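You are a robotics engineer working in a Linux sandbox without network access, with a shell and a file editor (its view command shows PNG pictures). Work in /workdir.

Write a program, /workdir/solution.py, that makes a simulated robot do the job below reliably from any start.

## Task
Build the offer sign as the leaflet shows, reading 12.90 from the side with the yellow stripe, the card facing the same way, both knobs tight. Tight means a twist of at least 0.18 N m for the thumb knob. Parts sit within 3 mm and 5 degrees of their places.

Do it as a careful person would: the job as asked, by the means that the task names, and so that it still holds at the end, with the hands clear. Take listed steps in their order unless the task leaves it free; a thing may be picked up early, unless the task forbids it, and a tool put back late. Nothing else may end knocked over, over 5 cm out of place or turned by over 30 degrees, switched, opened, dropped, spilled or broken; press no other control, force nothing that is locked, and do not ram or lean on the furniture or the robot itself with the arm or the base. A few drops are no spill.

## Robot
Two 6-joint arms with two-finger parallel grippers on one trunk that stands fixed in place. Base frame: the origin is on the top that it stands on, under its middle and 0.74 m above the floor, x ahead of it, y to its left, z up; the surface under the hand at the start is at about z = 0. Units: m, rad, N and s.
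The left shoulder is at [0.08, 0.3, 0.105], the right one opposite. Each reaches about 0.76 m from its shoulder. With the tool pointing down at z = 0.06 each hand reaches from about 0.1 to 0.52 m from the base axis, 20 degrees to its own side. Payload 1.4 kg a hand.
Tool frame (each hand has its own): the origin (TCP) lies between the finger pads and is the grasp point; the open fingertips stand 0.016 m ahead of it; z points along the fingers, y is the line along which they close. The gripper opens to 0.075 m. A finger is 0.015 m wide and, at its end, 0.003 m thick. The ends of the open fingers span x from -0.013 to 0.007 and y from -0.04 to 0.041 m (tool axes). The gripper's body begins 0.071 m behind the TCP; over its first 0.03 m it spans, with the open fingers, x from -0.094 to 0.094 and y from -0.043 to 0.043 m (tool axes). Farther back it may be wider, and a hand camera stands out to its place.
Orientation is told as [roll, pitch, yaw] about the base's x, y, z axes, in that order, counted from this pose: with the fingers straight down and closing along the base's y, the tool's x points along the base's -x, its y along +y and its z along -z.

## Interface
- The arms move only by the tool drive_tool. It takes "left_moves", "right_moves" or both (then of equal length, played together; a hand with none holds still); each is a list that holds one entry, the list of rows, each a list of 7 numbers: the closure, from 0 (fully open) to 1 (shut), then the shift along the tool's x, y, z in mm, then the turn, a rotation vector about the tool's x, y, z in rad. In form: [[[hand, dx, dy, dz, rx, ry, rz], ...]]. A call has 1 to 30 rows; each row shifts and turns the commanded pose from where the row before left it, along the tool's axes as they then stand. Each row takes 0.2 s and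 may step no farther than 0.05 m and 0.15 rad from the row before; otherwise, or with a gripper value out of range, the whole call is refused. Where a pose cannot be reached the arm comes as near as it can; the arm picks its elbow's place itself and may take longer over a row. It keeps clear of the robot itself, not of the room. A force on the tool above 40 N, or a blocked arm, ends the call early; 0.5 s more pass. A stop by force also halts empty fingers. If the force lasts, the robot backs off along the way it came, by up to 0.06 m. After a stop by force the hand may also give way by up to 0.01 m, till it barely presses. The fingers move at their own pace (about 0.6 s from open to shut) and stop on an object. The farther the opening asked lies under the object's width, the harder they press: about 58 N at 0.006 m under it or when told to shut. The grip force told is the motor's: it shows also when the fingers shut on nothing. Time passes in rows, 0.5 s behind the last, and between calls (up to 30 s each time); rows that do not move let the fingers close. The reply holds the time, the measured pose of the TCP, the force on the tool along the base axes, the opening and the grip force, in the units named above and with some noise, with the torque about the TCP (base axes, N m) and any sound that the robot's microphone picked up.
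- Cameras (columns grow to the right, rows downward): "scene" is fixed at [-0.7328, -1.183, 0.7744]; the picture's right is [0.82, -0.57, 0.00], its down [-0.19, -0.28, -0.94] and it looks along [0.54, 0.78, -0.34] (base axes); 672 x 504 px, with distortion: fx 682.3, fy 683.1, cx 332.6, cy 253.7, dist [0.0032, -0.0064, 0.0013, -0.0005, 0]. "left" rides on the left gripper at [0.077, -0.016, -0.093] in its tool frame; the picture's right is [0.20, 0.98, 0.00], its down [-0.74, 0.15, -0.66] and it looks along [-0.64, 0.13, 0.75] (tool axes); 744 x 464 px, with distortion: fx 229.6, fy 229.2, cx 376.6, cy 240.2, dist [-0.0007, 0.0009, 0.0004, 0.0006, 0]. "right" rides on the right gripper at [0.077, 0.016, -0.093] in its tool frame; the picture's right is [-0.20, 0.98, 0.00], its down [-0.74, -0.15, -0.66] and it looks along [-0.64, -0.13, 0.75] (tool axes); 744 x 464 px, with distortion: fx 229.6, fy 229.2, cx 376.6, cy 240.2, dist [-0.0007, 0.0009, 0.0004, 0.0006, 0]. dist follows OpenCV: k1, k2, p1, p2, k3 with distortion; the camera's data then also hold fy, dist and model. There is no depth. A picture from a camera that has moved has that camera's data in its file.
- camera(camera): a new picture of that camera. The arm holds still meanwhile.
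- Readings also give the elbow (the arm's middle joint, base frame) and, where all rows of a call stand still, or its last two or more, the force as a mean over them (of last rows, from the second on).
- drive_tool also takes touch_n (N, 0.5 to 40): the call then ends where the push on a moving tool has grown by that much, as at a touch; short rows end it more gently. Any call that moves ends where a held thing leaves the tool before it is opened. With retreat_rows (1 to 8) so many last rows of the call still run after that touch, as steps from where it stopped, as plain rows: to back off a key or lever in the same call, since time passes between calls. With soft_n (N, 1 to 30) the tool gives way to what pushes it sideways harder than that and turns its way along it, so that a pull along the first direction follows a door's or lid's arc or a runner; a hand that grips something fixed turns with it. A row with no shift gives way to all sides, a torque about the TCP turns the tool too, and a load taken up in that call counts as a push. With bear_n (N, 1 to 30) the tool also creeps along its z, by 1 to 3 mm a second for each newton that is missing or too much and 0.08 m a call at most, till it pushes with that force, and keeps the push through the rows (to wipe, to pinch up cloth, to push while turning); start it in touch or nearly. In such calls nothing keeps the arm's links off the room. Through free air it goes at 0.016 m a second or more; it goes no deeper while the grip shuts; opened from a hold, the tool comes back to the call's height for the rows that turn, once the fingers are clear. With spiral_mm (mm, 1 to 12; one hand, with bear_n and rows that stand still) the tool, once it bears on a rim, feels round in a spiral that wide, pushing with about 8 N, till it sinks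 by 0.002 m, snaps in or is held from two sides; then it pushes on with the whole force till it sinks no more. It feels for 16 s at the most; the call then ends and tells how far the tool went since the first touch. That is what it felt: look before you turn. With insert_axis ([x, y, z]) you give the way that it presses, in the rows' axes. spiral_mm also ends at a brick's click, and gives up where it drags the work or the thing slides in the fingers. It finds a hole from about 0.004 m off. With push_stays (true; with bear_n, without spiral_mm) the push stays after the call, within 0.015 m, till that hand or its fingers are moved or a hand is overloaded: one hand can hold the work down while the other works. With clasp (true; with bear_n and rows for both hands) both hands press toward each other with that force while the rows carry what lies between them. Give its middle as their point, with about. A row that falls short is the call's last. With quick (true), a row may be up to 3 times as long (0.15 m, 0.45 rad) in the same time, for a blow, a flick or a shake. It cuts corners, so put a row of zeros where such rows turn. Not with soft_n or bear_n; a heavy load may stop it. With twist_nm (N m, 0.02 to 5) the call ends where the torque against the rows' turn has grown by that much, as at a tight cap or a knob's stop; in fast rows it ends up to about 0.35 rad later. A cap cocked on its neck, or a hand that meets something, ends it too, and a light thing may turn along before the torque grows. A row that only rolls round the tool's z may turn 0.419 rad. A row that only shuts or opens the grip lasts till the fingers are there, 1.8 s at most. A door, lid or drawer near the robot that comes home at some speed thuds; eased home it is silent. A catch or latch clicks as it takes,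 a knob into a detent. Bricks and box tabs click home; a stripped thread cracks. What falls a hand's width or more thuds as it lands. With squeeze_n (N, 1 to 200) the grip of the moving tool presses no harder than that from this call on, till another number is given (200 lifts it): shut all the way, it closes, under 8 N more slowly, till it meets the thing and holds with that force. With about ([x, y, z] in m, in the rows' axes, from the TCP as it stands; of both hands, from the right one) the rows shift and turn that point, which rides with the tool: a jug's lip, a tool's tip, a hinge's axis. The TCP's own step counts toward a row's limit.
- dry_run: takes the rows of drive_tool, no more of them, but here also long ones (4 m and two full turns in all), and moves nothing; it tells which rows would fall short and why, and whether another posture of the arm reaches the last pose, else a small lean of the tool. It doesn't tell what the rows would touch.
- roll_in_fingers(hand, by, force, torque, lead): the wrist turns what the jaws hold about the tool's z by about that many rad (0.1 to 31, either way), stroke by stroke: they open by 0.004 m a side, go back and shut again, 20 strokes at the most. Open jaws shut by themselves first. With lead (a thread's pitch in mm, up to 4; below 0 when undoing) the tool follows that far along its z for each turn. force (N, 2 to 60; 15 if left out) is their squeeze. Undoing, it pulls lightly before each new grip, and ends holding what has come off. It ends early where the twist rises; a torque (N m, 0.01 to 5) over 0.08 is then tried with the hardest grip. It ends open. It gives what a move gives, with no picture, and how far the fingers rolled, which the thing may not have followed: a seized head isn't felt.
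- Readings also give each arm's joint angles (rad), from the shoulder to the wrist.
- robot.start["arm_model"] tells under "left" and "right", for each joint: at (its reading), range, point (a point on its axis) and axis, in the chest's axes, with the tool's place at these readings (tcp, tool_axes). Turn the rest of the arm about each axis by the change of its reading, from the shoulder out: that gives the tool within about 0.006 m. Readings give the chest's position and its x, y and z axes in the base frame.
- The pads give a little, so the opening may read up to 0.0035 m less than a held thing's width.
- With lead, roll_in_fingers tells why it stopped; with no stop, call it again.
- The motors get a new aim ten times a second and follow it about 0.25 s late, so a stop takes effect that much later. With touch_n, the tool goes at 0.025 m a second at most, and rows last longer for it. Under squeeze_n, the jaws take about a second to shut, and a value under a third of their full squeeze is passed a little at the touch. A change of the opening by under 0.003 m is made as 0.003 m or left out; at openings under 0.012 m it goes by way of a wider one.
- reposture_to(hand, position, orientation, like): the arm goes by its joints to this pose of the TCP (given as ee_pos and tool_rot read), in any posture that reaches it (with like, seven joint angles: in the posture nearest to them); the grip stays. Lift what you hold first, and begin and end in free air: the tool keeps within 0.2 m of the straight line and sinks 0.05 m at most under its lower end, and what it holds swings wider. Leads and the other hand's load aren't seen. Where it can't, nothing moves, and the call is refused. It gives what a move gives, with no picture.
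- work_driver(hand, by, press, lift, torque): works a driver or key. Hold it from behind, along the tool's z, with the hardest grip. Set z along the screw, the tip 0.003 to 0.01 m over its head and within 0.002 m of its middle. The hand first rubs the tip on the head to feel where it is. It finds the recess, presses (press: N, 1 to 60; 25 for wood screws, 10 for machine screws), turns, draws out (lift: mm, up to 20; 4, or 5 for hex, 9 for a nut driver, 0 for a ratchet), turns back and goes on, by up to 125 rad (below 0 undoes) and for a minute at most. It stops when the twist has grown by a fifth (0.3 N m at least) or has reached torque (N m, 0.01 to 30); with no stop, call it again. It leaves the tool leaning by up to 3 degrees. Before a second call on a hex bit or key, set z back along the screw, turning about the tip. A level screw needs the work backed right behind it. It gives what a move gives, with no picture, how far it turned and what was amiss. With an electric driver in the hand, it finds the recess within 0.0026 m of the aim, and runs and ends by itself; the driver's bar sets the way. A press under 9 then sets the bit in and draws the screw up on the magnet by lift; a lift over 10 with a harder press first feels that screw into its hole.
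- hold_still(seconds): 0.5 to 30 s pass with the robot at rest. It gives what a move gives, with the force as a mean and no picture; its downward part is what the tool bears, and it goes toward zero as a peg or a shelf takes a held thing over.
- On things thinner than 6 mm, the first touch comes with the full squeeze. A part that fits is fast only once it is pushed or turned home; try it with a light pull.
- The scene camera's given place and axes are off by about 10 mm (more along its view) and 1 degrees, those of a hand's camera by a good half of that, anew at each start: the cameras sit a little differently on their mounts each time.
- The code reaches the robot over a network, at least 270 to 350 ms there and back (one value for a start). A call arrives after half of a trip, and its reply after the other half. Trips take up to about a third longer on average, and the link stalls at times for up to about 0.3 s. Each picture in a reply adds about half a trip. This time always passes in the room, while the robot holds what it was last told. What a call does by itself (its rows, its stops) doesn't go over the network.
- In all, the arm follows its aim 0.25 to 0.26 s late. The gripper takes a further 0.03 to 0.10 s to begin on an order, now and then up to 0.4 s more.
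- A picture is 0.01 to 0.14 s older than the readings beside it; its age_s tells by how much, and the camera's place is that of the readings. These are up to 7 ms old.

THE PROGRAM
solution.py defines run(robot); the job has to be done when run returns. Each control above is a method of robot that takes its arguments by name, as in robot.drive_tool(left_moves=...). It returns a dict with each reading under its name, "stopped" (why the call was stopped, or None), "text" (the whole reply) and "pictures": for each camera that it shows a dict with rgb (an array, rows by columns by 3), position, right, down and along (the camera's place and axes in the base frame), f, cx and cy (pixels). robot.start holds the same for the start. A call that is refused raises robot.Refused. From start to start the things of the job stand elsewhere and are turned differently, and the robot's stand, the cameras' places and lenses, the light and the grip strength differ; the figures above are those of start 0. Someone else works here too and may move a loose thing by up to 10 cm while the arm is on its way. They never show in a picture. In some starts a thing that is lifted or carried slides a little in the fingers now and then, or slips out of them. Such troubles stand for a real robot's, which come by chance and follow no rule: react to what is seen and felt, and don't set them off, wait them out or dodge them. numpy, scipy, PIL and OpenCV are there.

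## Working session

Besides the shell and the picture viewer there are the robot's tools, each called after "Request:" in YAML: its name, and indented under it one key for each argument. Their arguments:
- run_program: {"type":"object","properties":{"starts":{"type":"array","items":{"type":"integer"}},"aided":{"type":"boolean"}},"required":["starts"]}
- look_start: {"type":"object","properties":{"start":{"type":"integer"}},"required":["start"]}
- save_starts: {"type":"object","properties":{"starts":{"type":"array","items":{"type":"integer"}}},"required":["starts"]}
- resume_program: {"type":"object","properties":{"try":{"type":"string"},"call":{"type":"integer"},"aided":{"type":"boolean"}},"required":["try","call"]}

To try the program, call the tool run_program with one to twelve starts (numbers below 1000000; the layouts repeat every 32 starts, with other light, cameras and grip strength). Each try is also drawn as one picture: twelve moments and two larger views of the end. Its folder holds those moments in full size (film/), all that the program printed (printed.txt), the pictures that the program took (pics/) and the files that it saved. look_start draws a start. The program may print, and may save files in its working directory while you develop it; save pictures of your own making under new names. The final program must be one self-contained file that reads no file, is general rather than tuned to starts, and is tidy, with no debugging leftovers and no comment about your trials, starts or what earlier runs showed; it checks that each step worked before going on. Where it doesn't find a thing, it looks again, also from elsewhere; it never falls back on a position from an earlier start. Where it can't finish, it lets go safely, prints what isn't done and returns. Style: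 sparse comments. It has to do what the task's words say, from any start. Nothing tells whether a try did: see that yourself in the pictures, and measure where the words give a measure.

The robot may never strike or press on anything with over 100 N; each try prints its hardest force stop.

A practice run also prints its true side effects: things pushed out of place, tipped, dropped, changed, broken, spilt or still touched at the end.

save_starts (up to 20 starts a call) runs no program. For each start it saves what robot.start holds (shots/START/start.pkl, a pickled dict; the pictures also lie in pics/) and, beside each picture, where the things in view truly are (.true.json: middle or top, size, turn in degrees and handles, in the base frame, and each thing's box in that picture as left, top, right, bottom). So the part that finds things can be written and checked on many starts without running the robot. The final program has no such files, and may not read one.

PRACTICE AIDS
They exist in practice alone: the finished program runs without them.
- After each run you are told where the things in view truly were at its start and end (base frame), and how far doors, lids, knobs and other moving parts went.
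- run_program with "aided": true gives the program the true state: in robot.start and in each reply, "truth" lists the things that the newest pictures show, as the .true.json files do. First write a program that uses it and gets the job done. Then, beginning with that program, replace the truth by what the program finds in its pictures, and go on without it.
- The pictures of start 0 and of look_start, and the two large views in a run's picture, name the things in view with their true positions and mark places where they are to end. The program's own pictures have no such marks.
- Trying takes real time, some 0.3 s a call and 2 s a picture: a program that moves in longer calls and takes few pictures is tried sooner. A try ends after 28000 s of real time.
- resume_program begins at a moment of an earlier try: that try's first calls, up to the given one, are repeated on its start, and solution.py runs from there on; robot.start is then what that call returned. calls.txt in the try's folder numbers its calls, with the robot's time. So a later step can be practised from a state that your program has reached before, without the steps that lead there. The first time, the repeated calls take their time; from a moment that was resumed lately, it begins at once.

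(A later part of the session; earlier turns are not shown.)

```bash
cd /workdir && cat src/g_sight.py src/h_plan.py
```

```text
# ---------------------------------------------------------------- finding things

class Sight(Belief):
    """Finds things in pictures and feeds what it measures to the filter."""

    def boxes(self, skip=()):
        return FIXTURES + [box for thing in self.known() if thing not in skip for box in thing.boxes()]

    def open_view(self, picture, skip=()):
        """1 where neither the robot nor a known thing is in the picture."""
        view, back = picture.free.copy(), inv(picture.pose())
        for T, half in self.boxes(skip):
            corners = apply(back @ T, grid([-1, 1], [-1, 1], [-1, 1]) * (half + 0.001))
            if corners[:, 2].min() > 0.02:
                cv2.fillConvexPoly(view, cv2.convexHull(picture.pixels(corners).round().astype(np.int32)), 0)
        for centre, radius in zip(apply(back, picture.balls[:, :3]), picture.balls[:, 3]):
            if centre[2] > 0.06:
                size = radius * picture.focal[0] * norm(centre) / centre[2] ** 2
                cv2.circle(view, picture.pixels(centre).round().astype(int).tolist(), int(size) + 1, 0, -1)
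        return view

    def fit(self, picture, thing, cov, tries=2):
        """The best fit of a thing within cov of where it is expected; None if it is hidden."""
        prior, boxes = thing.pose(), self.boxes([thing])
        outline = Outline(picture, thing.shape, prior, boxes)
        if len(outline.points) < 10 or outline.shown < 0.2:
            return None
        fits, moves = [outline.refine(edge_search([outline], prior, cov), prior, cov)], outline.project(prior)[2]
        if norm(moves @ root(cov)).max() < 5 or thing.shape.colour == METAL:
            return fits[0]
        view, precision = self.open_view(picture, [thing]), np.linalg.inv(cov + 1e-12 * np.eye(6))
        near = np.linalg.inv(precision + moves.T @ moves / len(moves) / 2.5 ** 2)

        def score(poses):
            match, shown = colour_match(picture, thing.shape, poses, view)
            steps = between(prior, poses)
            return match * ramp(shown, 0, 0.4) - 0.004 * (steps @ precision * steps).sum(1)

        for _ in range(tries):
            scatter = RNG.normal(size=(600, 6)) * RNG.uniform(0, 1.3, (600, 1)) @ root(cov).T
            T = climb(score, nudged(prior, scatter), root(cov), (0.4, 0.25, 0.15, 0.1, 0.06))[0]
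            outline = Outline(picture, thing.shape, T, boxes)
            if len(outline.points) >= 10 and outline.shown >= 0.2:
                fits.append(outline.refine(edge_search([outline], T, near), prior, cov))
        return max(fits, key=lambda fit: fit.support)

    def track(self, picture, thing, need=0.55):
        """Measure a thing where it is expected. Gives the share of its edges found, None if it is hidden."""
        J = self.seen_from(picture, thing)
        cov = J @ self.cov @ J.T
        fit = self.fit(picture, thing, cov)
        if fit is None:
            return None
        surprise = fit.pull @ np.linalg.pinv(fit.information + fit.information @ cov @ fit.information, 1e-9) @ fit.pull
        support = fit.support * (surprise < 40)
        if thing.slack is not None and support < 0.7:
            jump = self.fit(picture, thing, cov + J[:, thing.slots] @ thing.slack @ J[:, thing.slots].T)
            if jump.support > max(fit.support + 0.15 * (support > 0), need + 0.07):
                self.loosen(thing, thing.slack)
                fit, support = jump, jump.support
        if support >= need:
            self.correct(J, fit.information, fit.pull)
        return support

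    def take_in(self, picture, things=None):
        self.wander(picture.arm, picture.q)
        things = sorted(things or self.known(), key=lambda thing: thing.slack is not None)
        return {thing: self.track(picture, thing) for thing in things}

    def learn_lens(self, picture):
        """Find where the camera sits from a picture of the open fingers against a blurred room."""
        arm, fingers = picture.arm, self.add("fingers", open_fingers(picture.arm.side))
        self.put(fingers, np.eye(4), np.zeros(6), arm)
        picture.free = np.ones_like(picture.free)
        guesses = np.outer(np.arange(-0.036, 0.05, 0.005), np.r_[arm.lens()[:3, 2], 0, 0, 0])

        def support(guess, need=np.inf):
            arm.cal[LENS] = guess
            return self.track(picture, fingers, need=need) or 0

        shares = np.convolve([support(guess) for guess in guesses], [0.5, 1, 0.5], "same")
        tries = itertools.product((0.85, 0.75, 0.65), range(4), guesses[np.argsort(-shares)[:3]])
        found = any(support(guess, need) >= need for need, _, guess in tries)
        self.things.remove(fingers)
        if not found:
            raise Failure(f"the {arm.name} camera does not show its fingers")

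    def from_above(self, shape, pictures, views, height, centre, radius, cell):
        """The shape's colour on a level plane, as all pictures show it together."""
        steps = np.arange(-radius, radius, cell)
        points = np.stack(np.broadcast_arrays(centre[0] + steps[:, None], centre[1] + steps, height), -1)
        total, weights = np.zeros((2, len(steps), len(steps)), np.float32)
        for picture, view in zip(pictures, views):
            seen = apply(inv(picture.pose()), points)
            u = picture.pixels(seen)
            weight = picture.lookup(view, u) / norm(seen) ** 3
            total += weight * picture.tint(shape.colour, u)
            weights += weight
        return points, total / (weights + 0.5), (weights > 0).astype(np.float32)

    def polish(self, shape, poses, pictures, views):
        """The pose near the given ones that the pictures' colours bear out best, and its score."""
        merit = [colour_match(picture, shape, poses, view)[1].mean()
                 / norm(pos(picture.pose()) - pos(poses).mean(0)) for picture, view in zip(pictures, views)]
        chosen = np.argsort(merit)[::-1][:5]

        def score(poses):
            fits, shown = np.moveaxis([colour_match(pictures[k], shape, poses, views[k]) for k in chosen], 1, 0)
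            return (fits * shown).sum(0) / (shown.sum(0) + 0.15)

        step = np.diag([0.005, 0.005, 0, 0, 0, min(0.008 / shape.size.max(), 0.2)])
        return climb(score, poses, step, (1.5, 1, 0.5, 0.3), keep=6)

    def hunt(self, shape, pictures, allowed, centre, radius, turns=UPRIGHT, tries=6):
        """Poses on the table at which the pictures show a shape, with their scores."""
        views, cell, seeds = [self.open_view(picture) for picture in pictures], 0.004, []
        for rest in shape.resting(turns):
            size = abs(axes(rest)) @ shape.size
            points, plan, covered = self.from_above(shape, pictures, views, 0.7 * size[2], centre, radius, cell)
            yaws = np.arange(0, np.pi, 0.09 if size.max() > 0.1 else 0.4)
            responses = np.array([footprint_response(plan, covered, size, yaw, cell) for yaw in yaws])
            best = responses.max(0) * allowed(points)
            peaks = np.argwhere((best > 0.1) & (best == cv2.dilate(best, np.ones((9, 9), np.uint8))))
            seeds += [(best[i, j], frame(points[i, j] * [1, 1, 0], rot(2, yaws[responses[:, i, j].argmax()])) @ rest)
                      for i, j in peaks]
        spins = rot(2, np.arange(0, 2 * np.pi, np.pi if shape.size.max() > 0.1 else np.pi / 8))
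        return [self.polish(shape, frame(pos(seed), spins @ axes(seed)), pictures, views)
                for _, seed in sorted(seeds, key=lambda seed: -seed[0])[:tries]]

    def nearest_views(self, T, pictures, count):
        """The pictures that show a place from nearest."""
        def merit(picture):
            return in_sight(picture, apply(T, 0.01 * np.eye(3)), FIXTURES).mean() / norm(pos(picture.pose()) - pos(T))
        return sorted(pictures, key=merit, reverse=True)[:count]

    def sharpen(self, shape, T, pictures):
        """The pose on the table near T at which the edges fit several pictures at once."""
        for spread in (0.007, 0.0025):
            outlines = [Outline(picture, shape, T, self.boxes()) for picture in self.nearest_views(T, pictures, 6)]
            outlines = [outline for outline in outlines if len(outline.points) >= 10]
            if outlines:
                T = edge_search(outlines, T, np.diag([spread, spread, 0, 0, 0, min(spread / shape.size.max(), 0.1)]) ** 2)
        return T

    def support(self, thing, T, pictures, spread=FOUND):
        """The share of a thing's edges that the pictures would show if it stood at T."""
        self.put(thing, T, spread)
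        shares = [self.track(picture, thing, need=np.inf) for picture in self.nearest_views(T, pictures, 4)]
        thing.T = None
        return np.mean([share for share in shares if share is not None] or 0)

    def settle_on(self, thing, T, pictures, spread=FOUND):
        self.put(thing, T, spread)
        for picture in self.nearest_views(T, pictures, 6):
            self.take_in(picture, [thing])

    def find_base(self, picture):
        """The base by its yellow stripe, in one picture of a camera whose place is only roughly known."""
        count, labels = cv2.connectedComponents(((picture.colours[YELLOW] > 20) * picture.free).astype(np.uint8))
        best = None, 0
        for label in range(1, count):
            spots = picture.on_plane(np.argwhere(labels == label)[:, ::-1], 0.015)[:, :2]
            if len(spots) < 80 or not np.isfinite(spots).all() or spots[:, 0].mean() > 0.47:
                continue
            middle = spots.mean(0)
            spread, directions = np.linalg.eigh(np.cov(spots.T))
            width, length = np.sqrt(12 * spread)
            if 0.09 < length < 0.15 and 0.01 < width < 0.026:
                yaws = np.arctan2(*directions[::-1, 1]) + np.array([0, np.pi])
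                poses = frame(np.r_[middle, 0], rot(2, yaws)) @ frame((0, 0.035, 0.018))
                hit = climb(lambda T: np.prod(colour_match(picture, BASE, T, picture.free), 0), poses,
                            np.diag([0.005, 0.005, 0.008, 0.03, 0.03, 0.04]), (1, 1, 0.6, 0.35, 0.2))
                if hit[1] > best[1] and abs(wrap(yaw_of(hit[0]) + QUARTER)) < 1.4:
                    best = hit
        return best


def footprint_response(plan, covered, size, yaw, cell):
    """How much a rectangle at each place of a plan stands out from the strip around it."""
    half = int(norm(size[:2]) / 2 / cell) + 5
    steps = np.arange(-half, half + 1) * cell
    local = abs(np.stack(np.broadcast_arrays(steps[:, None], steps), -1) @ rot(2, yaw)[:2, :2])
    outside = (local - size[:2] / 2).max(-1)
    means = []
    for region in (outside < 0, (outside > 0.004) & (outside < 0.014)):
        kernel = (region / region.sum()).astype(np.float32)
        share = cv2.filter2D(covered, -1, kernel)
        means.append(cv2.filter2D(plan, -1, kernel) / np.maximum(share, 0.05))
    return (means[0] - means[1]) * ramp(share, 0.2, 0.6)


class Calibration:
    """Sightings of the base, each fitted by itself, from which both arms are worked out at once."""

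    def __init__(self, sight, base):
        self.sight, self.base, self.sightings = sight, base, []
        self.prior, self.moved = sight.cov.copy(), np.zeros(len(sight.cov))

    def add(self, picture):
        J = self.sight.seen_from(picture, self.base)
        fits = [self.sight.fit(picture, self.base, J @ cov @ J.T, 3) for cov in (self.prior, self.sight.cov)]
        fit = max(filter(None, fits), key=lambda fit: fit.support, default=None)
        if fit is None or fit.support < 0.5:
            return False
        camera = twists(axes(picture.pose()), np.zeros(3))
        noise = np.linalg.inv(camera.T @ fit.information @ camera + 10 * np.eye(6))
        self.sightings.append((picture, inv(picture.pose()) @ fit.T, noise))
        return picture in self.solve()

    def solve(self):
        """Least squares, leaving out sightings that the others contradict. Gives the pictures kept."""
        kept, rounds = list(self.sightings), 0
        drift = np.concatenate([arm.slots[DRIFT] for arm in self.sight.arms])
        while rounds < 3:
            H = np.array([self.sight.seen_from(picture, self.base) for picture, _, _ in kept])
            cameras = [twists(axes(picture.pose()), np.zeros(3)) for picture, _, _ in kept]
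            noises = [camera @ noise @ camera.T + J * self.prior[drift, drift] @ J.T
                      for camera, (_, _, noise), J in zip(cameras, kept, H[..., drift])]
            H[..., drift] = 0
            H = np.vstack(H)
            misses = np.concatenate([between(self.base.T, picture.pose() @ T) for picture, T, _ in kept])
            precision = np.linalg.inv(H @ self.prior @ H.T + block_diag(*noises))
            pulls = precision @ (misses + H @ self.moved)
            self.sight.shift(self.prior @ H.T @ pulls - self.moved)
            self.moved, rounds = self.prior @ H.T @ pulls, rounds + 1
            oddness = [pulls[k] @ np.linalg.solve(precision[np.ix_(k, k)], pulls[k])
                       for k in np.arange(len(H)).reshape(-1, 6)]
            if rounds > 1 and max(oddness) > 35 and len(kept) > 1:
                del kept[np.argmax(oddness)]
                rounds = 1
        self.sight.cov = self.prior - self.prior @ H.T @ precision @ H @ self.prior
        return [picture for picture, _, _ in kept]
# ---------------------------------------------------------------- keeping clear

# The walls and the neighbouring kit, and what is assumed until the table has been looked over,
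# all in the frame of the sign's base.
SURROUNDINGS = [block((-2, 2), (0.48, 1.5), (-0.1, 1)), block((-2, -0.87), (-1, 1), (-0.1, 1)),
                block((0.585, 1.6), (-0.08, 0.5), (-0.1, 0.08)), block((0.75, 1.6), (0.2, 0.5), (-0.1, 0.27))]
UNSEEN = [block((-0.8, 0.8), (-0.12, 0.5), (-0.1, 0.165)), block((-0.3, 0.8), (0.26, 0.5), (-0.1, 0.26))]
SHOULDERS = [block((0.01, 0.11), (y - 0.05, y + 0.05), (0.03, 0.16)) for y in (0.3, -0.3)]
LEVERS = np.array([0.4, 0.4, 0.35, 0.22, 0.2, 0.13])
LOW_THINGS = block((-1, 1), (-1, 1), (-0.1, 0.045))
ROOMY = 0.035
PARK = np.array([1.0, -0.45, 1.4, 1.3, 0, 0])


def mirrored(arm, q):
    """A posture of the left arm, as this arm takes it."""
    return q * [arm.side, 1, 1, 1, arm.side, arm.side]


def gaps_to_boxes(centres, radii, boxes):
    """How far each ball stays from all boxes, up to ROOMY."""
    points, radii = centres.reshape(-1, 3), np.broadcast_to(radii, centres.shape[:-1]).ravel()
    order, gaps = np.argsort(points[:, 2] - radii), np.full(len(points), ROOMY)
    points, radii = points[order], radii[order]
    lowest, reach = points[:, 2] - radii - ROOMY, radii.max() + ROOMY
    low, high = points.min(0) - reach, points.max(0) + reach
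    for T, half in boxes:
        extent = abs(axes(T)) @ half
        if (pos(T) + extent > low).all() and (pos(T) - extent < high).all():
            n = np.searchsorted(lowest, T[2, 3] + extent[2])
            outside = abs((points[:n] - pos(T)) @ axes(T)) - half
            depth = np.minimum(np.maximum(np.maximum(outside[:, 0], outside[:, 1]), outside[:, 2]), 0)
            gaps[:n] = np.minimum(gaps[:n], norm(np.maximum(outside, 0)) + depth - radii[:n])
    return gaps[np.argsort(order)].reshape(centres.shape[:-1])


def gaps_to_balls(centres, radii, others, other_radii):
    square = ((centres ** 2).sum(-1)[..., None] + (others ** 2).sum(-1)[..., None, :]
              - 2 * centres @ others.swapaxes(-1, -2))
    return (np.sqrt(np.maximum(square, 0)) - other_radii).min(-1) - radii


def posture_pool(arm):
    """Random postures in which the hand is ahead of the robot and points downward."""
    pool = []
    for q in RNG.uniform([-2, -0.9, 0.5, -1.2, -1.3, -1.95], [2, 1.6, 2.7, 1.47, 1.3, 1.95], (25, 10000, 6)):
        tool = shifted(chain(q)[2], arm.home)
        pool.append(q[(tool[:, 2, 3] > 0.06) & (tool[:, 2, 3] < 0.42) & (tool[:, 2, 2] < -0.2) & (tool[:, 0, 3] > 0)])
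    return np.vstack(pool)[:25000]


class Planner(Sight):
    """Works out postures and paths that keep the arms clear of everything known."""

    def __init__(self):
        super().__init__()
        self.base = self.add("base", BASE)
        self.unseen = UNSEEN
        self.pools = {arm: posture_pool(arm) for arm in self.arms}
        self.windows = {}

    def other(self, arm):
        return self.arms[arm is self.arms[0]]

    def obstacles(self, skip=()):
        if self.base.T is None:
            return list(FIXTURES)
        return self.boxes(skip) + SHOULDERS + [(self.base.T @ T, half) for T, half in SURROUNDINGS + self.unseen]

    def clearance(self, arm, q, gap, boxes, load=None, working=False, alone=False):
        """The narrowest gap for each posture; load is a carried thing's points in the tool's frame.

        At work the fingers' gaps count for more than they are. Alone, the other arm is taken to be parked.
        """
        if not len(q):
            return np.zeros(0)
        if len(q) > 400:
            gap = np.broadcast_to(gap, len(q))
            return np.concatenate([self.clearance(arm, q[k], gap[k], boxes, load, working, alone)
                                   for k in np.array_split(np.arange(len(q)), len(q) // 300 + 1)])
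        centres, radii = arm.balls(q, gap)
        fingers = 2 * len(FINGER)
        radii = radii + np.r_[np.zeros(fingers + len(PALM)), np.full(LIMB_BALLS, 0.006)]
        upper, upper_radii = centres[:, -LIMB_BALLS:][:, :4], radii[-LIMB_BALLS:][:4]
        hand = np.arange(len(radii) - LIMB_BALLS)
        if load is not None:
            centres = np.concatenate([apply(arm.tool(q), load), centres], 1)
            radii, hand = np.r_[np.zeros(len(load)), radii], np.arange(len(hand) + len(load))
        rest = np.r_[hand, len(hand) + np.arange(2, LIMB_BALLS)]
        around, below = gaps_to_boxes(centres[:, rest], radii[rest], boxes), centres[:, rest, 2] - radii[rest]
        if working:
            around[:, :fingers] *= 2.2
            below[:, :fingers] *= 6
        gaps = np.minimum(np.minimum(around, below).min(1),
                          gaps_to_balls(centres[:, hand[::3]], radii[hand[::3]], upper, upper_radii).min(1))
        other = self.other(arm)
        balls, sizes = other.balls(mirrored(other, PARK) if alone else other.q, other.gap)
        near = ((centres > balls.min(0) - 0.14) & (centres < balls.max(0) + 0.14)).all(-1).any(1)
        if near.any():
            kept = np.r_[0:fingers:4, fingers:len(sizes)]
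            balls, sizes = balls[kept], sizes[kept]
            if other.held and not alone:
                carried = apply(other.tool(), self.load_of(other))[::2]
                balls, sizes = np.vstack([balls, carried]), np.r_[sizes, np.zeros(len(carried))]
            gaps[near] = np.minimum(gaps[near], gaps_to_balls(centres[near], radii, balls, sizes).min(1) - 0.015)
        return gaps

    def load_of(self, arm):
        return apply(arm.held.T, arm.held.shape.rim) if arm.held else None

    def route(self, arm, goal):
        """Corners of a joint path from the arm's posture to goal, found by growing a tree from either end."""
        boxes, load, ends = self.obstacles([arm.held]), self.load_of(arm), np.array([arm.goal, goal])
        levers = LEVERS + (0 if load is None else norm(load).max() / 2)
        clear = partial(self.clearance, arm, gap=max(arm.gap, FULL_GAP * (1 - arm.closure)), boxes=boxes, load=load)
        if not within_limits(goal, 0):
            raise Trouble(f"out of the {arm.name} arm's reach")
        if clear(ends, boxes=[LOW_THINGS]).min() > 0.014:
            boxes.append(LOW_THINGS)
        room = clear(ends)

        def lengths(a, b):
            return norm((a[:, None] - b) * levers)

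        def free_share(a, b):
            counts = (norm((b - a) * levers) / 0.012).astype(int) + 2
            which = np.repeat(np.arange(len(b)), counts)
            t = np.concatenate([np.arange(1, count + 1) / count for count in counts])
            q = b[which] + (1 - t[:, None]) * (a - b)[which]
            blocked = clear(q) < np.minimum((room + 0.15 * lengths(q, ends)).min(1) - 0.002, margin)
            shares = np.ones(len(b))
            np.minimum.at(shares, which[blocked], (t - 1 / counts[which])[blocked])
            return shares

        def straightened(path):
            path, corners = np.array(path), []
            while len(path) > 1:
                path = path[1 + max(np.flatnonzero(free_share(path[0], path[1:]) == 1), default=0):]
                corners.append(path[0])
            return corners

        trees = [[[end]] for end in ends]
        for attempt in range(200):
            margin, side = np.interp(attempt, [8, 70], [0.028, 0.012]), attempt % 2
            nodes, others = (np.array([path[-1] for path in trees[k]]) for k in (side, 1 - side))
            gaps = lengths(nodes[-30:], others)
            k = gaps.min(1).argsort()[:6]
            pairs = np.c_[k + len(nodes) - len(gaps), gaps.argmin(1)[k]]
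            for a, b in pairs[free_share(nodes[pairs[:, 0]], others[pairs[:, 1]]) == 1][:1]:
                return straightened((trees[side][a] + trees[1 - side][b][::-1])[::1 - 2 * side])
            origins = nodes[RNG.integers(len(nodes), size=24)]
            tools, steps = arm.tool(origins[:8]), RNG.uniform(0, 0.08, (2, 8, 1))
            targets = np.vstack([arm.solve(shifted(tools, steps[0] * EZ - steps[1] * tools[:, :3, 2])),
                                 origins[8:] + 0.35 * RNG.normal(size=(16, 6)), RNG.choice(self.pools[arm], 6),
                                 mirrored(arm, PARK)])
            targets = targets[within_limits(targets)]
            gaps = lengths(targets, nodes)
            parents = gaps.argmin(1)
            steps = (targets - nodes[parents]) * np.minimum(0.15 / (gaps.min(1) + 1e-6), 1)[:, None]
            shares = free_share(nodes[parents], nodes[parents] + steps)
            trees[side] += [trees[side][k] + [nodes[k] + share * step]
                            for k, share, step in zip(parents, shares, steps) if share > 0.3]
        raise Trouble(f"no free way for the {arm.name} arm")

    def viewpoint(self, arm, points, merit, skip=(), taboo=()):
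        """The posture from which the arm's camera sees points best, and its worth; taboo are further boxes.

        merit turns what shows (postures by points) and the rays from the points to the camera into a worth.
        """
        pool, picture = RNG.permutation(self.pools[arm])[:2500000 // len(points)], self.windows[arm]

        def view(q):
            cameras = arm.tool(q) @ arm.lens()
            shown = picture.lookup(picture.window, picture.pixels(apply(inv(cameras), points)))
            return shown, pos(cameras)[:, None] - points, q

        def worth(shown, rays, q):
            return merit(shown, rays, q) - 0.06 * norm((q - arm.goal) * LEVERS)

        pool = pool[np.argsort(-np.concatenate([worth(*view(q)) for q in np.array_split(pool, 16)]))]
        boxes, load, free = self.obstacles([arm.held]) + list(taboo), self.load_of(arm), []
        for q in np.array_split(pool[:3000], 15):
            if len(free) < 60:
                free += list(q[self.clearance(arm, q, FULL_GAP, boxes, load) > 0.03])
        if not free:
            return arm.goal, -np.inf
        shown, rays, q = view(np.array(free[:80]))
        boxes, other = self.boxes([*skip, arm.held]), self.other(arm)
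        own, sizes = arm.balls(q, FULL_GAP)
        for row, eye, centres in zip(shown, rays[:, 0] + points[0], own):
            balls = np.vstack([np.c_[centres, sizes][-LIMB_BALLS:], np.column_stack(other.balls(other.q, other.gap))])
            row *= ~(behind(eye, points, boxes, 0.001) | behind_balls(eye, points, balls))
        worths = worth(shown, rays, q)
        return q[worths.argmax()], worths.max()
```

```bash
cd /workdir && cat src/i_drive.py src/k_grasp.py src/m_handle.py
```

```text
# ---------------------------------------------------------------- driving

def rows_through(q):
    poses = chain(q)[2]
    steps = inv(poses[:-1]) @ poses[1:]
    return np.c_[pos(steps) / MM, log_rot(axes(steps))]


class Driver:
    """Sends joint paths as rows, leading each joint by the lag that its friction causes."""

    def __init__(self, robot, arms):
        self.robot, self.arms, self.reply = robot, arms, None
        self.take(robot.hold_still(seconds=1.5))
        self.tool_from_camera = {arm: inv(camera_told(robot.camera(camera=arm.name)["pictures"][arm.name]))
                                 @ pose_told(self.reply, arm.name) for arm in arms}

    def take(self, reply):
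        self.reply = reply
        for arm in self.arms:
            arm.read(reply)
        return reply

    def picture(self, arm):
        shot = self.robot.camera(camera=arm.name)["pictures"][arm.name]
        arm.read_pose(camera_told(shot) @ self.tool_from_camera[arm])
        return Picture(arm, self.arms, shot)

    def anchor(self, arm, aim):
        """Rows only add to the commanded pose, and one that falls short offsets it; this sets it outright."""
        for q in (aim, arm.q):
            T = shifted(chain(q)[2], arm.home)
            like = np.insert(q * [-arm.side, 1, 1, 1, arm.side, arm.side] + [0, 0, 0, 0, np.pi / 2, 0], 2, 0)
            angles = Rotation.from_matrix(axes(T) @ DOWN).as_euler("xyz")
            with suppress(self.robot.Refused):
                self.take(self.robot.reposture_to(hand=arm.name, position=pos(T).tolist(),
                                                  orientation=angles.tolist(), like=like.tolist()))
                break
        arm.aim, arm.goal, arm.lean = q.copy(), arm.q.copy(), np.zeros(6)

    def send(self, arm, aims, rest=2, **options):
        path = [arm.aim]
        for aim in np.clip([*aims] + [aims[-1]] * rest, LOW + 0.004, HIGH - 0.004):
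            for count in itertools.count(1):
                rows = rows_through(np.linspace(path[-1], aim, count + 1))
                if norm(rows[:, :3]).max() < 49 and norm(rows[:, 3:]).max() < 0.148:
                    break
            path += list(np.linspace(path[-1], aim, count + 1)[1:])
        for part in np.array_split(path[1:], -(-len(path[1:]) // 30)):
            rows = np.c_[np.full(len(part), arm.closure), rows_through(np.vstack([arm.aim, part]))].round(9)
            try:
                stopped = self.take(self.robot.drive_tool(**{arm.name + "_moves": [rows.tolist()]}, **options))["stopped"]
                arm.aim = part[-1]
            except self.robot.Refused as refusal:
                stopped = refusal
            if stopped or arm.has_lost():
                self.anchor(arm, arm.q)
                raise Astray(arm.held) if arm.has_lost() else Trouble(f"the {arm.name} arm stopped: {stopped}")
            if "out of reach" in self.reply["text"]:
                self.anchor(arm, arm.q)

    def follow(self, arm, goals, push=None, rest=2, **options):
        """Take the joints through goals. With push, a lead for their aims, the hand is meant to touch."""
        aims, start, end = [], arm.q, goals[-1]
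        busy = abs(np.array(goals) - start).max(0) > 0.0015
        for goal in goals:
            step = goal - arm.goal
            arm.lean = busy * np.where(abs(step) > 1e-4, np.sign(step), arm.lean)
            arm.way = np.clip(arm.way + busy * step / 0.002, -1, 1)
            aims.append(self.neutral(arm, goal) + arm.lean * arm.lag)
            arm.goal = goal
        self.send(arm, np.array(aims) + (0 if push is None else push), rest, **options)
        beyond = chain(arm.q)[2][2, 3] < chain(end)[2][2, 3]
        if push is None or beyond and not np.any(push):
            miss = np.clip(end - arm.q, -0.012, 0.012) * abs(arm.lean) * (abs(arm.q - start) > 0.002)
            arm.bias = np.clip(arm.bias + 0.4 * miss, -0.02, 0.02)
            arm.lag = np.clip(arm.lag + 0.25 * miss * arm.lean, 0.5 * FRICTION_LAG, 1.8 * FRICTION_LAG)
        arm.goal = arm.q.copy()

    def travel(self, arm, corners):
        if abs(corners[-1] - arm.q).max() > 0.5:
            self.anchor(arm, arm.q)
        goals, last = [], arm.goal
        for corner in corners:
            poses = chain(np.linspace(last, corner, 9))[2]
            steps = between(poses[:-1], poses[1:])
            count = 3 + int(8 * max(norm(steps[:, :3]).max() / 0.04, norm(steps[:, 3:]).max() / 0.13))
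            pace = np.minimum(np.minimum(np.arange(count), np.arange(count)[::-1]) * 0.45 + 0.25, 1)
            goals += list(last + (corner - last) * (pace.cumsum() / pace.sum())[:, None])
            last = corner
        self.follow(arm, goals)

    def rise(self, arm):
        """Straight up from wherever the hand is, pitching it only as far as the wrist needs."""
        T = chain(arm.q)[2]
        pitches = exp_rot(np.arange(0, 1.2, 0.03)[:, None] * -chain(arm.q)[1][1])
        goals = []
        for lift in np.arange(0.02, max(0.245 - T[2, 3], 0.03), 0.02):
            q = joint_angles(frame(pos(T) + lift * EZ, pitches @ axes(T)))
            goals += list(q[within_limits(q)][:1])
        self.anchor(arm, goals[0] if goals else arm.q)
        if goals:
            self.follow(arm, goals)

    def reach(self, arm, poses):
        """Joint goals that take the tool through poses."""
        way = np.clip(arm.way + (arm.solve(poses[-1], arm.way) - arm.q) / 0.002, -1, 1)
        goals = arm.solve(np.array(poses), way)
        if not within_limits(goals, -0.01).all():
            raise Trouble(f"out of the {arm.name} arm's reach")
        return goals

    def line(self, arm, T, pace=0.004, push=None):
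        """Straight to T, at so many metres a row."""
        start = arm.tool()
        step = between(start, T)
        count = int(max(norm(step[:3]), norm(step[3:]) / 8) / pace) + 2
        self.follow(arm, self.reach(arm, nudged(start, step * np.linspace(0, 1, count + 1)[1:, None])), push)

    def lead(self, arm, q, force, point):
        """How far the aims must lead for the hand to push with force at a point of the tool's frame."""
        return arm.jacobian(q).T @ np.r_[force, np.cross(apply(arm.tool(q), point), force)] / STIFFNESS

    def neutral(self, arm, q):
        """The aim that would hold the arm at q if its joints had no friction."""
        return q + arm.bias + (self.lead(arm, q, arm.held.shape.weight * EZ, pos(arm.held.T)) if arm.held else 0)

    def settle(self, arm, T, points, tolerance, tries=6):
        """Jog sticking joints with short pulses till points of the tool lie as they would at T."""
        extra = np.full(6, 0.005)
        for _ in range(tries):
            if norm(apply(arm.tool(), points) - apply(T, points)).max() < tolerance:
                return True
            goal, start = self.reach(arm, [T])[0], arm.q
            way = np.sign(goal - start) * (abs(goal - start) > [0.001, 0.001, 0.001, 0.0015, 0.0015, 0.002])
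            self.send(arm, self.neutral(arm, goal) + np.outer([1, 0], way * (arm.lag + extra)), rest=1)
            share = (arm.q - start) * way / np.maximum(abs(goal - start), 1e-4)
            extra += abs(way) * np.select([share < 0.3, share > 1.6], [0.003, -0.003], 0)
            arm.way = np.clip(arm.way + (arm.q - start) / 0.002, -1, 1)
            arm.goal, arm.lean = arm.q.copy(), np.zeros(6)
        return False

    def grip(self, arm, gap, squeeze=200):
        arm.closure, arm.lean = float(np.clip(1 - gap / FULL_GAP, 0, 1)), np.zeros(6)
        self.send(arm, [self.neutral(arm, arm.q)], rest=4 if gap else 8, squeeze_n=squeeze)
        arm.goal = arm.q.copy()
# ---------------------------------------------------------------- choosing a grasp

TIP = np.array([0, 0, 0.016])
PAD = grid(np.linspace(-0.006, 0.006, 4), [0], np.linspace(0, 0.015, 5))
OPENING, TIGHTEST = 0.012, 0.005


class Grasps:
    """Poses of the tool in a part's frame, with the width between the fingers and a cost for each."""

    def __init__(self, shape):
        found = []
        for face, (across, centre, half, tips) in enumerate(self.faces(shape)):
            spins = across @ rot(1, np.radians(np.arange(0, 360, 7.5))) @ DOWN
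            turns = np.concatenate([spins, spins @ rot(2, np.pi)])
            for tip in centre + tips @ across.T:
                tools = frame(tip - turned(turns, TIP), turns)
                share = (abs((apply(tools, PAD) - centre) @ across) <= half).all(-1).mean(1)
                found += [(tools[k], 2 * half[1], 0.8 * (1 - share[k]) + 2.5 * norm(tip), 100 * face + k)
                          for k in np.flatnonzero(share > 0.4)]
        poses, widths, costs, kinds = map(np.array, zip(*found))
        boxes = [(frame(box[:3]), box[3:]) for box in shape.boxes]
        palm = np.vstack([PALM, PALM * [1, -1, 1, 1]])
        fits = gaps_to_boxes(apply(poses, palm[:, :3]), palm[:, 3], boxes).min(1) > 0.008
        self.poses, self.widths, self.costs, self.kinds = poses[fits], widths[fits], costs[fits], kinds[fits]

    def various(self, costs, count):
        """The cheapest grasps that differ in their direction."""
        order = np.argsort(costs)[:np.isfinite(costs).sum()]
        return order[np.sort(np.unique(self.kinds[order], return_index=True)[1])][:count]

    @staticmethod
    def faces(shape):
        """Pairs of faces to pinch: their axes (y across), centre, half size and places for the fingertips."""
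        centre, half = shape.boxes[0, :3], shape.boxes[0, 3:]
        if shape is KNOB:
            for across in rot(2, np.arange(12) * np.pi / 12):
                yield across, centre, np.array([0.014, 0.014, 0.0075]), grid([0], [0], [-0.005, -0.007])
        elif shape is POST:
            for across in rot(2, np.array([0, QUARTER])):
                yield across, centre, half, grid([-0.004, 0, 0.004], [0], np.arange(-0.025, 0.062, 0.017))
        elif shape is CARD:
            yield np.eye(3), centre, half, grid(np.arange(-4, 5) * 0.017, [0], [0.017, 0.004, -0.01])
        elif shape.size[0] > 0.1:
            yield np.eye(3), centre, half, grid(np.linspace(-0.11, 0.11, 21), [0], np.array([3.2, 5, 7]) * MM - half[2])
        else:
            heights = [-0.012, -0.002, 0.007, 0.013]
            yield np.eye(3), centre, half, grid(spaced(2 * half[0], 0.009, 1), [0], heights)
            yield rot(2, QUARTER), centre, half[[1, 0, 2]], grid([-0.003, 0, 0.003], [0], heights)


@cache
def grasps_of(shape):
    return Grasps(shape)


Plan = namedtuple("Plan", "cost arm grasp width seat")
LIFT = np.array([0.028 * EZ, 0 * EZ])


class Seat:
    """Where a part is let go, in the frame of what bears it, and the offsets by which it gets there."""

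    def __init__(self, bearer, local, path=LIFT, cost=0, final=True):
        self.bearer, self.local, self.path, self.cost, self.final = bearer, local, np.array(path), cost, final

    def place(self):
        return self.bearer.T @ self.local

    def poses(self):
        return self.bearer.T @ shifted(self.local, self.path)


def lifted(T):
    return np.array([shifted(T, lift) for lift in LIFT])


class Grasper(Reader):
    """Finds grasps that serve both where a part is and where it has to go."""

    def hold_costs(self, arm, thing, path, among=slice(None)):
        """What it costs to hold a thing with each of the grasps all along a path; inf if it can't be."""
        grasps, boxes = grasps_of(thing.shape), self.obstacles([thing])
        poses, widths = (inv(thing.T)[None], arm.gap) if thing.arm else (grasps.poses[among], grasps.widths[among])
        tools = path[..., None, :, :] @ poses
        widths = np.broadcast_to(widths, tools.shape[1:-2]).ravel()
        stages = tools.reshape(len(path), -1, 4, 4)
        costs = np.where(stages[0, :, 2, 2] > 0.05, np.inf, 0)
        for stage in stages:
            left = np.flatnonzero(costs < np.inf)
            costs[left[~within_limits(arm.solve(stage[left]))]] = np.inf
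        for stage, opening in [(stages[-1], OPENING)] + [(stage, 0) for stage in stages]:
            left = np.flatnonzero(costs < np.inf)
            q = arm.solve(stage[left])
            room = self.clearance(arm, q, widths[left] + opening, boxes, working=True, alone=True)
            slack = np.minimum(np.minimum(q - LOW, HIGH - q).min(1), (q[:, 2] - ELBOW_BEND - 0.15) / 2)
            far = ramp(norm(pos(stage[left])[:, :2] - arm.home[:2]), 0.3, 0.7)
            cost = 1.5 * ramp(room, 0.02, TIGHTEST) ** 2 + ramp(slack, 0.25, 0.04) ** 2 + 0.6 * far
            costs[left] = np.where(room > TIGHTEST, np.maximum(costs[left], cost), np.inf)
        return costs.reshape(tools.shape[1:-2])

    def way_out(self, arm, thing, T, tool, gap, alone=True):
        """A tool pose clear of a thing at T, with a free straight way to it from the given one."""
        boxes = self.obstacles([thing]) + thing.boxes(T)
        along, back = tool[:3, 0], -tool[:3, 2]
        clearance = partial(self.clearance, arm, gap=gap, boxes=boxes, alone=alone)
        least = min(TIGHTEST, clearance(arm.solve(tool[None]), working=True)[0] - 0.001)
        best = None, 0.007
        for way in (unit(EZ + back), back, EZ, unit(back + along), unit(back - along), along, -along):
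            poses = shifted(tool, np.arange(1, 9)[:, None] * 0.01 * way)
            q = arm.solve(poses)
            count = np.cumprod(within_limits(q, 0.02)).sum()
            count = np.cumprod(clearance(q[:count], working=True) > least).sum()
            for pose, room in zip(poses, clearance(q[:count])):
                if room > best[1] + 0.001:
                    best = pose, room
                if room > 0.018:
                    return pose
        return best[0]

    def best_plan(self, thing, options):
        """The cheapest of (cost, arm, grasp's index, seat) whose approach and retreat are free too."""
        grasps = grasps_of(thing.shape)
        for cost, arm, k, seat in sorted(options, key=lambda option: option[0])[:60]:
            grasp, width = grasps.poses[k], grasps.widths[k]
            if cost < np.inf and all(self.way_out(arm, thing, T, T @ grasp, width + OPENING) is not None
                                     for T in (thing.T, seat.poses()[-1])):
                return Plan(cost, arm, grasp, width, seat)
        return None

    def free_spots(self, thing, turns):
        """Poses in which a thing can be set down on the table, clear of all else."""
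        places = grid(np.arange(0.08, 0.62, 0.035), np.arange(-0.7, 0.7, 0.035), [0])
        places = places[self.on_bench(places) & (np.minimum(*(norm(places - arm.home) for arm in self.arms)) < 0.5)]
        rests = RNG.choice(thing.shape.resting(turns.reshape(-1, 3, 3)), 2500)
        poses = frame(places[RNG.integers(len(places), size=2500)], rot(2, RNG.uniform(0, 2 * np.pi, 2500))) @ rests
        room = gaps_to_boxes(apply(poses, thing.shape.rim), 0, self.obstacles([thing])).min(1)
        return poses[room > 0.022][:500]

    def plan(self, thing, seats, by_table=False):
        """A plan that takes a thing to one of seats, or else one that sets it down to be grasped anew."""
        grasps = grasps_of(thing.shape)
        fetch = {arm: grasps.costs + self.hold_costs(arm, thing, lifted(thing.T)) for arm in self.arms}
        bring = {arm: np.array([seat.cost + self.hold_costs(arm, thing, seat.poses()) for seat in seats])
                 for arm in self.arms}
        totals = {arm: fetch[arm] + bring[arm].min(0) for arm in self.arms}
        direct = self.best_plan(thing, [(totals[arm][k], arm, k, seats[bring[arm][:, k].argmin()])
                                        for arm in self.arms for k in np.argsort(totals[arm])[:60] if not by_table])
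        floor = min((grasps.costs + costs).min() for costs in bring.values())
        if thing.shape in IN_HOLDER and thing.T[2, 2] > 0.9 or direct and direct.cost < floor + 1.3:
            return direct
        spots = self.free_spots(thing, UPRIGHT)
        onward = np.full(len(spots), np.inf)
        for arm in self.arms:
            costs = grasps.costs + bring[arm].min(0)
            among = grasps.various(costs, 10)
            ways = costs[among] + self.hold_costs(arm, thing, lifted(spots), among)
            onward = np.minimum(onward, ways.min(1, initial=np.inf))
        handy = np.argsort(onward)[:min(60, np.isfinite(onward).sum())]
        options = self.set_down_options(thing, fetch, spots[handy], 2 * onward[handy])
        if direct:
            return self.best_plan(thing, [o for o in options if o[0] + 0.5 < 2 * direct.cost]) or direct
        plan = self.best_plan(thing, options)
        if plan is None and len(handy):
            turns = UPRIGHT if thing.T[2, 2] > 0.9 else rests_of(thing.shape)[:, None] @ HALF_TURNS
            spots, goal = self.free_spots(thing, turns)[:200], spots[handy[0]]
            plan = self.best_plan(thing, self.set_down_options(
                thing, fetch, spots, 6 * norm(pos(spots) - pos(goal)) + 3 * (1 - spots[:, 2, 2])))
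        return plan

    def set_down_options(self, thing, fetch, spots, costs):
        seats, options = [Seat(self.base, inv(self.base.T) @ spot, final=False) for spot in spots], []
        for arm in self.arms:
            among = grasps_of(thing.shape).various(fetch[arm], 50)
            totals = costs[:, None] + fetch[arm][among] + self.hold_costs(arm, thing, lifted(spots), among)
            options += [(totals[i, k], arm, among[k], seats[i]) for i, k in np.argwhere(totals < np.inf)]
        return options
# ---------------------------------------------------------------- picking up and putting down

IN_HAND = np.array([1.5, 0.3, 1.5, 10, 30, 10]) * 1e-3
SLIDING = np.array([6, 0.3, 6, 15, 130, 15]) * 1e-3
SEATED = np.array([1, 0.7, 1, 10, 5, 10]) * 1e-3
UNSEATED = np.array([2, 2, 4, 40, 25, 25]) * 1e-3
PADS = frame(TIP)


def foot_points(shape):
    return grid([-0.5, 0.5], [0], [-0.5]) * shape.size


class Handler(Grasper):
    """Takes parts up and brings them to their seats, guided by the cameras."""

    def __init__(self, robot):
        super().__init__(robot)
        self.built, self.trusted, self.unread = set(), set(), set()

    def stand_off(self, arm, T, lift):
        """A posture that keeps the tool by about lift above T."""
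        inward = unit((arm.home - pos(T)) * [1, 1, 0])
        ways = np.array([EZ, EZ + 0.5 * inward, EZ + inward, 0.6 * EZ, 0.6 * EZ + inward, 0.3 * EZ])
        q = arm.solve(shifted(T, lift * ways))
        q = q[within_limits(q)]
        q = q[self.clearance(arm, q, arm.gap, self.obstacles([arm.held]), self.load_of(arm)) > 0.015]
        return q[0] if len(q) else arm.solve(T)

    def loose_things(self):
        return [thing for thing in self.known() if not thing.arm and thing.T[2, 3] < 0.03
                and thing not in (self.base, self.leaflet, *self.built, *self.stowed)]

    def check_table(self, arm, target):
        """Look whether the target, and the loose things about it, are still in their places."""
        loose = [thing for thing in self.loose_things()
                 if norm(pos(thing.T) - pos(target.T)) < 0.13 + thing.shape.size[0] / 2]
        for thing in loose:
            thing.slack = thing.scatter(ON_TABLE)
        shares = self.look(arm)
        note("check", [-1 if shares[thing] is None else shares[thing] for thing in [target] + loose], target)
        for thing in loose:
            thing.slack = None
        for thing in loose:
            if shares[thing] is not None and shares[thing] < (0.35 if thing is target else 0.2):
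                if thing not in self.trusted:
                    raise Astray(thing)

    def approach(self, arm, thing, grasp):
        """Bring the open fingers around a thing, looking at it on the way."""
        def entry():
            T = self.way_out(arm, thing, thing.T, thing.T @ grasp, arm.gap)
            if T is None:
                raise Trouble(f"no way in to the {thing.name}")
            return T

        self.go(arm, self.stand_off(arm, entry(), max(0.075 - apply(entry(), TIP)[2], 0.03)))
        self.check_table(arm, thing)
        self.go(arm, arm.solve(entry()))
        self.check_table(arm, thing)
        self.drive.line(arm, thing.T @ grasp, push=0)

    def fetch(self, thing, plan):
        arm, drive = plan.arm, self.drive
        self.park(self.other(arm))
        drive.grip(arm, plan.width + OPENING)
        self.approach(arm, thing, plan.grasp)
        note("at", self.look(arm)[thing], thing)
        drive.settle(arm, thing.T @ plan.grasp, TIP[None], 0.0012, tries=3)
        drive.grip(arm, 0, 30 if thing in (self.card, *self.tiles) else 200)
        note("gap", arm.gap, None)
        if not max(plan.width - 0.005, plan.width / 3) < arm.gap < plan.width + 0.003:
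            drive.grip(arm, max(plan.width, arm.gap) + OPENING)
            self.withdraw(arm, thing)
            raise Astray(thing)
        slip = between(PADS, inv(arm.tool()) @ thing.T @ plan.grasp @ PADS) * [1, 0, 1, 0, 1, 0]
        self.put(thing, nudged(PADS, slip) @ inv(plan.grasp @ PADS), IN_HAND, arm, TIP)
        arm.held, arm.held_gap, thing.slack = thing, arm.gap, thing.scatter(SLIDING, TIP)
        self.stowed = [each for each in self.stowed if each is not thing]
        drive.line(arm, shifted(arm.tool(), LIFT[0]))
        note("lifted", self.look(arm)[thing], thing)

    def watch(self, arm, seat):
        """Bring the other arm's camera to where it sees the held thing meet its seat, across this arm's view."""
        thing, watcher = arm.held, self.other(arm)
        corners = grid([-0.5, 0, 0.5], [-0.5, 0.5], [-0.5, 0, 0.5]) * (thing.shape.size + 0.004)
        points = np.vstack([apply(thing.pose(), corners), *apply(seat.poses()[[0, 1]], corners[::3] + 0.004 * EZ)])
        own_ray = unit(pos(arm.tool() @ arm.lens()) - points.mean(0))

        def merit(shown, rays, q):
            ray = rays.mean(1)
            return (3.5 * shown.mean(1) * ramp(norm(ray), 0.75, 0.2) * (0.3 + 0.7 * norm(np.cross(unit(ray), own_ray)))
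                    * ramp(unit(ray)[:, 2], 1.2, 0.7) * ramp(pos(watcher.tool(q))[:, 2], 0.04, 0.16))

        centres, radii = arm.balls(self.drive.reach(arm, seat.poses()[[0, -1]] @ inv(thing.T)), FULL_GAP)
        taboo = [(frame(centre), np.full(3, radius))
                 for balls in centres for centre, radius in zip(balls, radii) if radius > 0.015]
        q, worth = self.viewpoint(watcher, points, merit, [thing], taboo)
        note("watch", worth, None)
        if worth > 0.3:
            self.visit(watcher, q)

    def look_with_both(self, arm, thing):
        """The best share of a thing's edges that either camera finds. One that is let go may jump only till it is seen."""
        shares = []
        if thing.arm:
            self.loosen(thing, thing.scatter(IN_HAND / 2, TIP))
        for each in (self.other(arm), arm):
            shares.append(self.look(each)[thing] or 0)
            if shares[-1] > 0.75 and not thing.arm:
                thing.slack = None
        note("both", shares, thing)
        return max(shares)

    def align(self, arm, seat):
        thing = arm.held
        points = foot_points(thing.shape)
        for _ in range(4):
            self.look_with_both(arm, thing)
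            T = seat.poses()[0]
            if norm((apply(thing.pose(), points) - apply(T, points)) * [1, 1, 0.3]).max() < 0.0009:
                break
            self.drive.settle(arm, T @ inv(thing.T), apply(thing.T, points), 0.0007)

    def above(self, arm, T):
        """How far the held thing's foot is above where it would be at T."""
        points = foot_points(arm.held.shape)
        return (apply(arm.held.pose(), points) - apply(T, points))[:, 2].mean()

    def wiggle(self, arm, T, radius, depth=0.004):
        """Circle the held thing about its place, bearing down lightly, so that it drops in where it fits."""
        thing = arm.held
        level = shifted(T, (self.above(arm, T) - depth) * EZ)
        angles = np.arange(29) * np.pi / 4 + RNG.uniform(0, 2 * np.pi)
        size = np.interp(np.arange(29), [0, 20, 24, 28], [0.2, 1, 1, 0]) * radius
        moves = np.zeros((29, 6))
        moves[:, :3] = size[:, None] * rot(2, angles)[..., 0] * [0.5 if thing in self.tiles else 1, 1, 1] @ axes(T).T
        moves[:, 5] = size * np.sin(0.37 * angles) * min(1 / thing.shape.size[0], 12)
        self.drive.follow(arm, self.drive.reach(arm, nudged(level, moves) @ inv(thing.T)), push=0, rest=1)

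    def lower(self, arm, seat):
        thing = arm.held
        for k in range(1, len(seat.path)):
            T = seat.poses()[k]
            self.drive.line(arm, shifted(T, -0.002 * EZ * (seat.path[k, 2] == 0)) @ inv(thing.T), 0.002, push=0)
            if seat.path[k, 0] != seat.path[k - 1, 0] and seat.path[k, 2] > 0:
                self.drive.settle(arm, T @ inv(thing.T), apply(thing.T, foot_points(thing.shape)), 0.0012, tries=3)
            note("down %.3f" % seat.path[k][2], self.above(arm, T), thing)
            for radius in (0.002, 0.0035, 0.005, None):
                if self.above(arm, T) < 0.003:
                    break
                if radius is None:
                    raise Trouble(f"the {thing.name} does not go in")
                self.wiggle(arm, T, radius)
                note(" wiggled", self.above(arm, T), thing)

    def back_out(self, arm, seat):
        """Lift the held thing straight off a seat that it is on."""
        way = pos(seat.poses()[0]) - pos(arm.held.pose())
        if norm(way[:2]) < 0.015 and way[2] > 0.002:
            self.drive.line(arm, shifted(arm.tool(), way[2] * EZ), 0.003, push=0)

    def withdraw(self, arm, thing):
        T = self.way_out(arm, thing, thing.T, arm.tool(), arm.gap, alone=False)
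        self.drive.line(arm, shifted(arm.tool(), -0.025 * arm.tool()[:3, 2]) if T is None else T)

    def release(self, arm, T, spread):
        thing, arm.held = arm.held, None
        self.put(thing, T, spread)
        self.drive.grip(arm, arm.gap + OPENING + 0.002)
        self.withdraw(arm, thing)

    def insert(self, arm, seat):
        """Put the held thing into its seat, let go, and see that it has stayed there."""
        thing = arm.held
        self.back_out(arm, seat)
        self.go(arm, self.stand_off(arm, seat.poses()[0] @ inv(thing.T), 0.025))
        self.watch(arm, seat)
        self.look_with_both(arm, thing)
        self.go(arm, self.drive.reach(arm, [seat.poses()[0] @ inv(thing.T)])[0])
        self.align(arm, seat)
        self.lower(arm, seat)
        along = apply(inv(seat.place()), pos(thing.pose())) * EX if thing in self.tiles else np.zeros(3)
        self.release(arm, seat.place() @ frame(along), SEATED)
        for tile in self.built.intersection(self.tiles) if thing in self.tiles else ():
            self.loosen(tile, np.outer(*2 * [np.r_[0.0015 * tile.T[:3, 0], 0, 0, 0]]))
        thing.slack = thing.scatter(UNSEATED)
        share = self.look_with_both(arm, thing)
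        thing.slack = None
        if share < 0.45:
            raise Astray(thing)

    def set_down(self, arm, seat):
        thing = arm.held
        self.go(arm, self.stand_off(arm, seat.poses()[0] @ inv(thing.T), 0.02))
        note("over", self.look(arm)[thing], thing)
        self.go(arm, self.drive.reach(arm, [seat.poses()[0] @ inv(thing.T)])[0])
        self.drive.line(arm, shifted(seat.place(), -0.002 * EZ) @ inv(thing.T), 0.003, push=0)
        self.release(arm, seat.place(), ON_TABLE)
        self.check_table(arm, thing)
```

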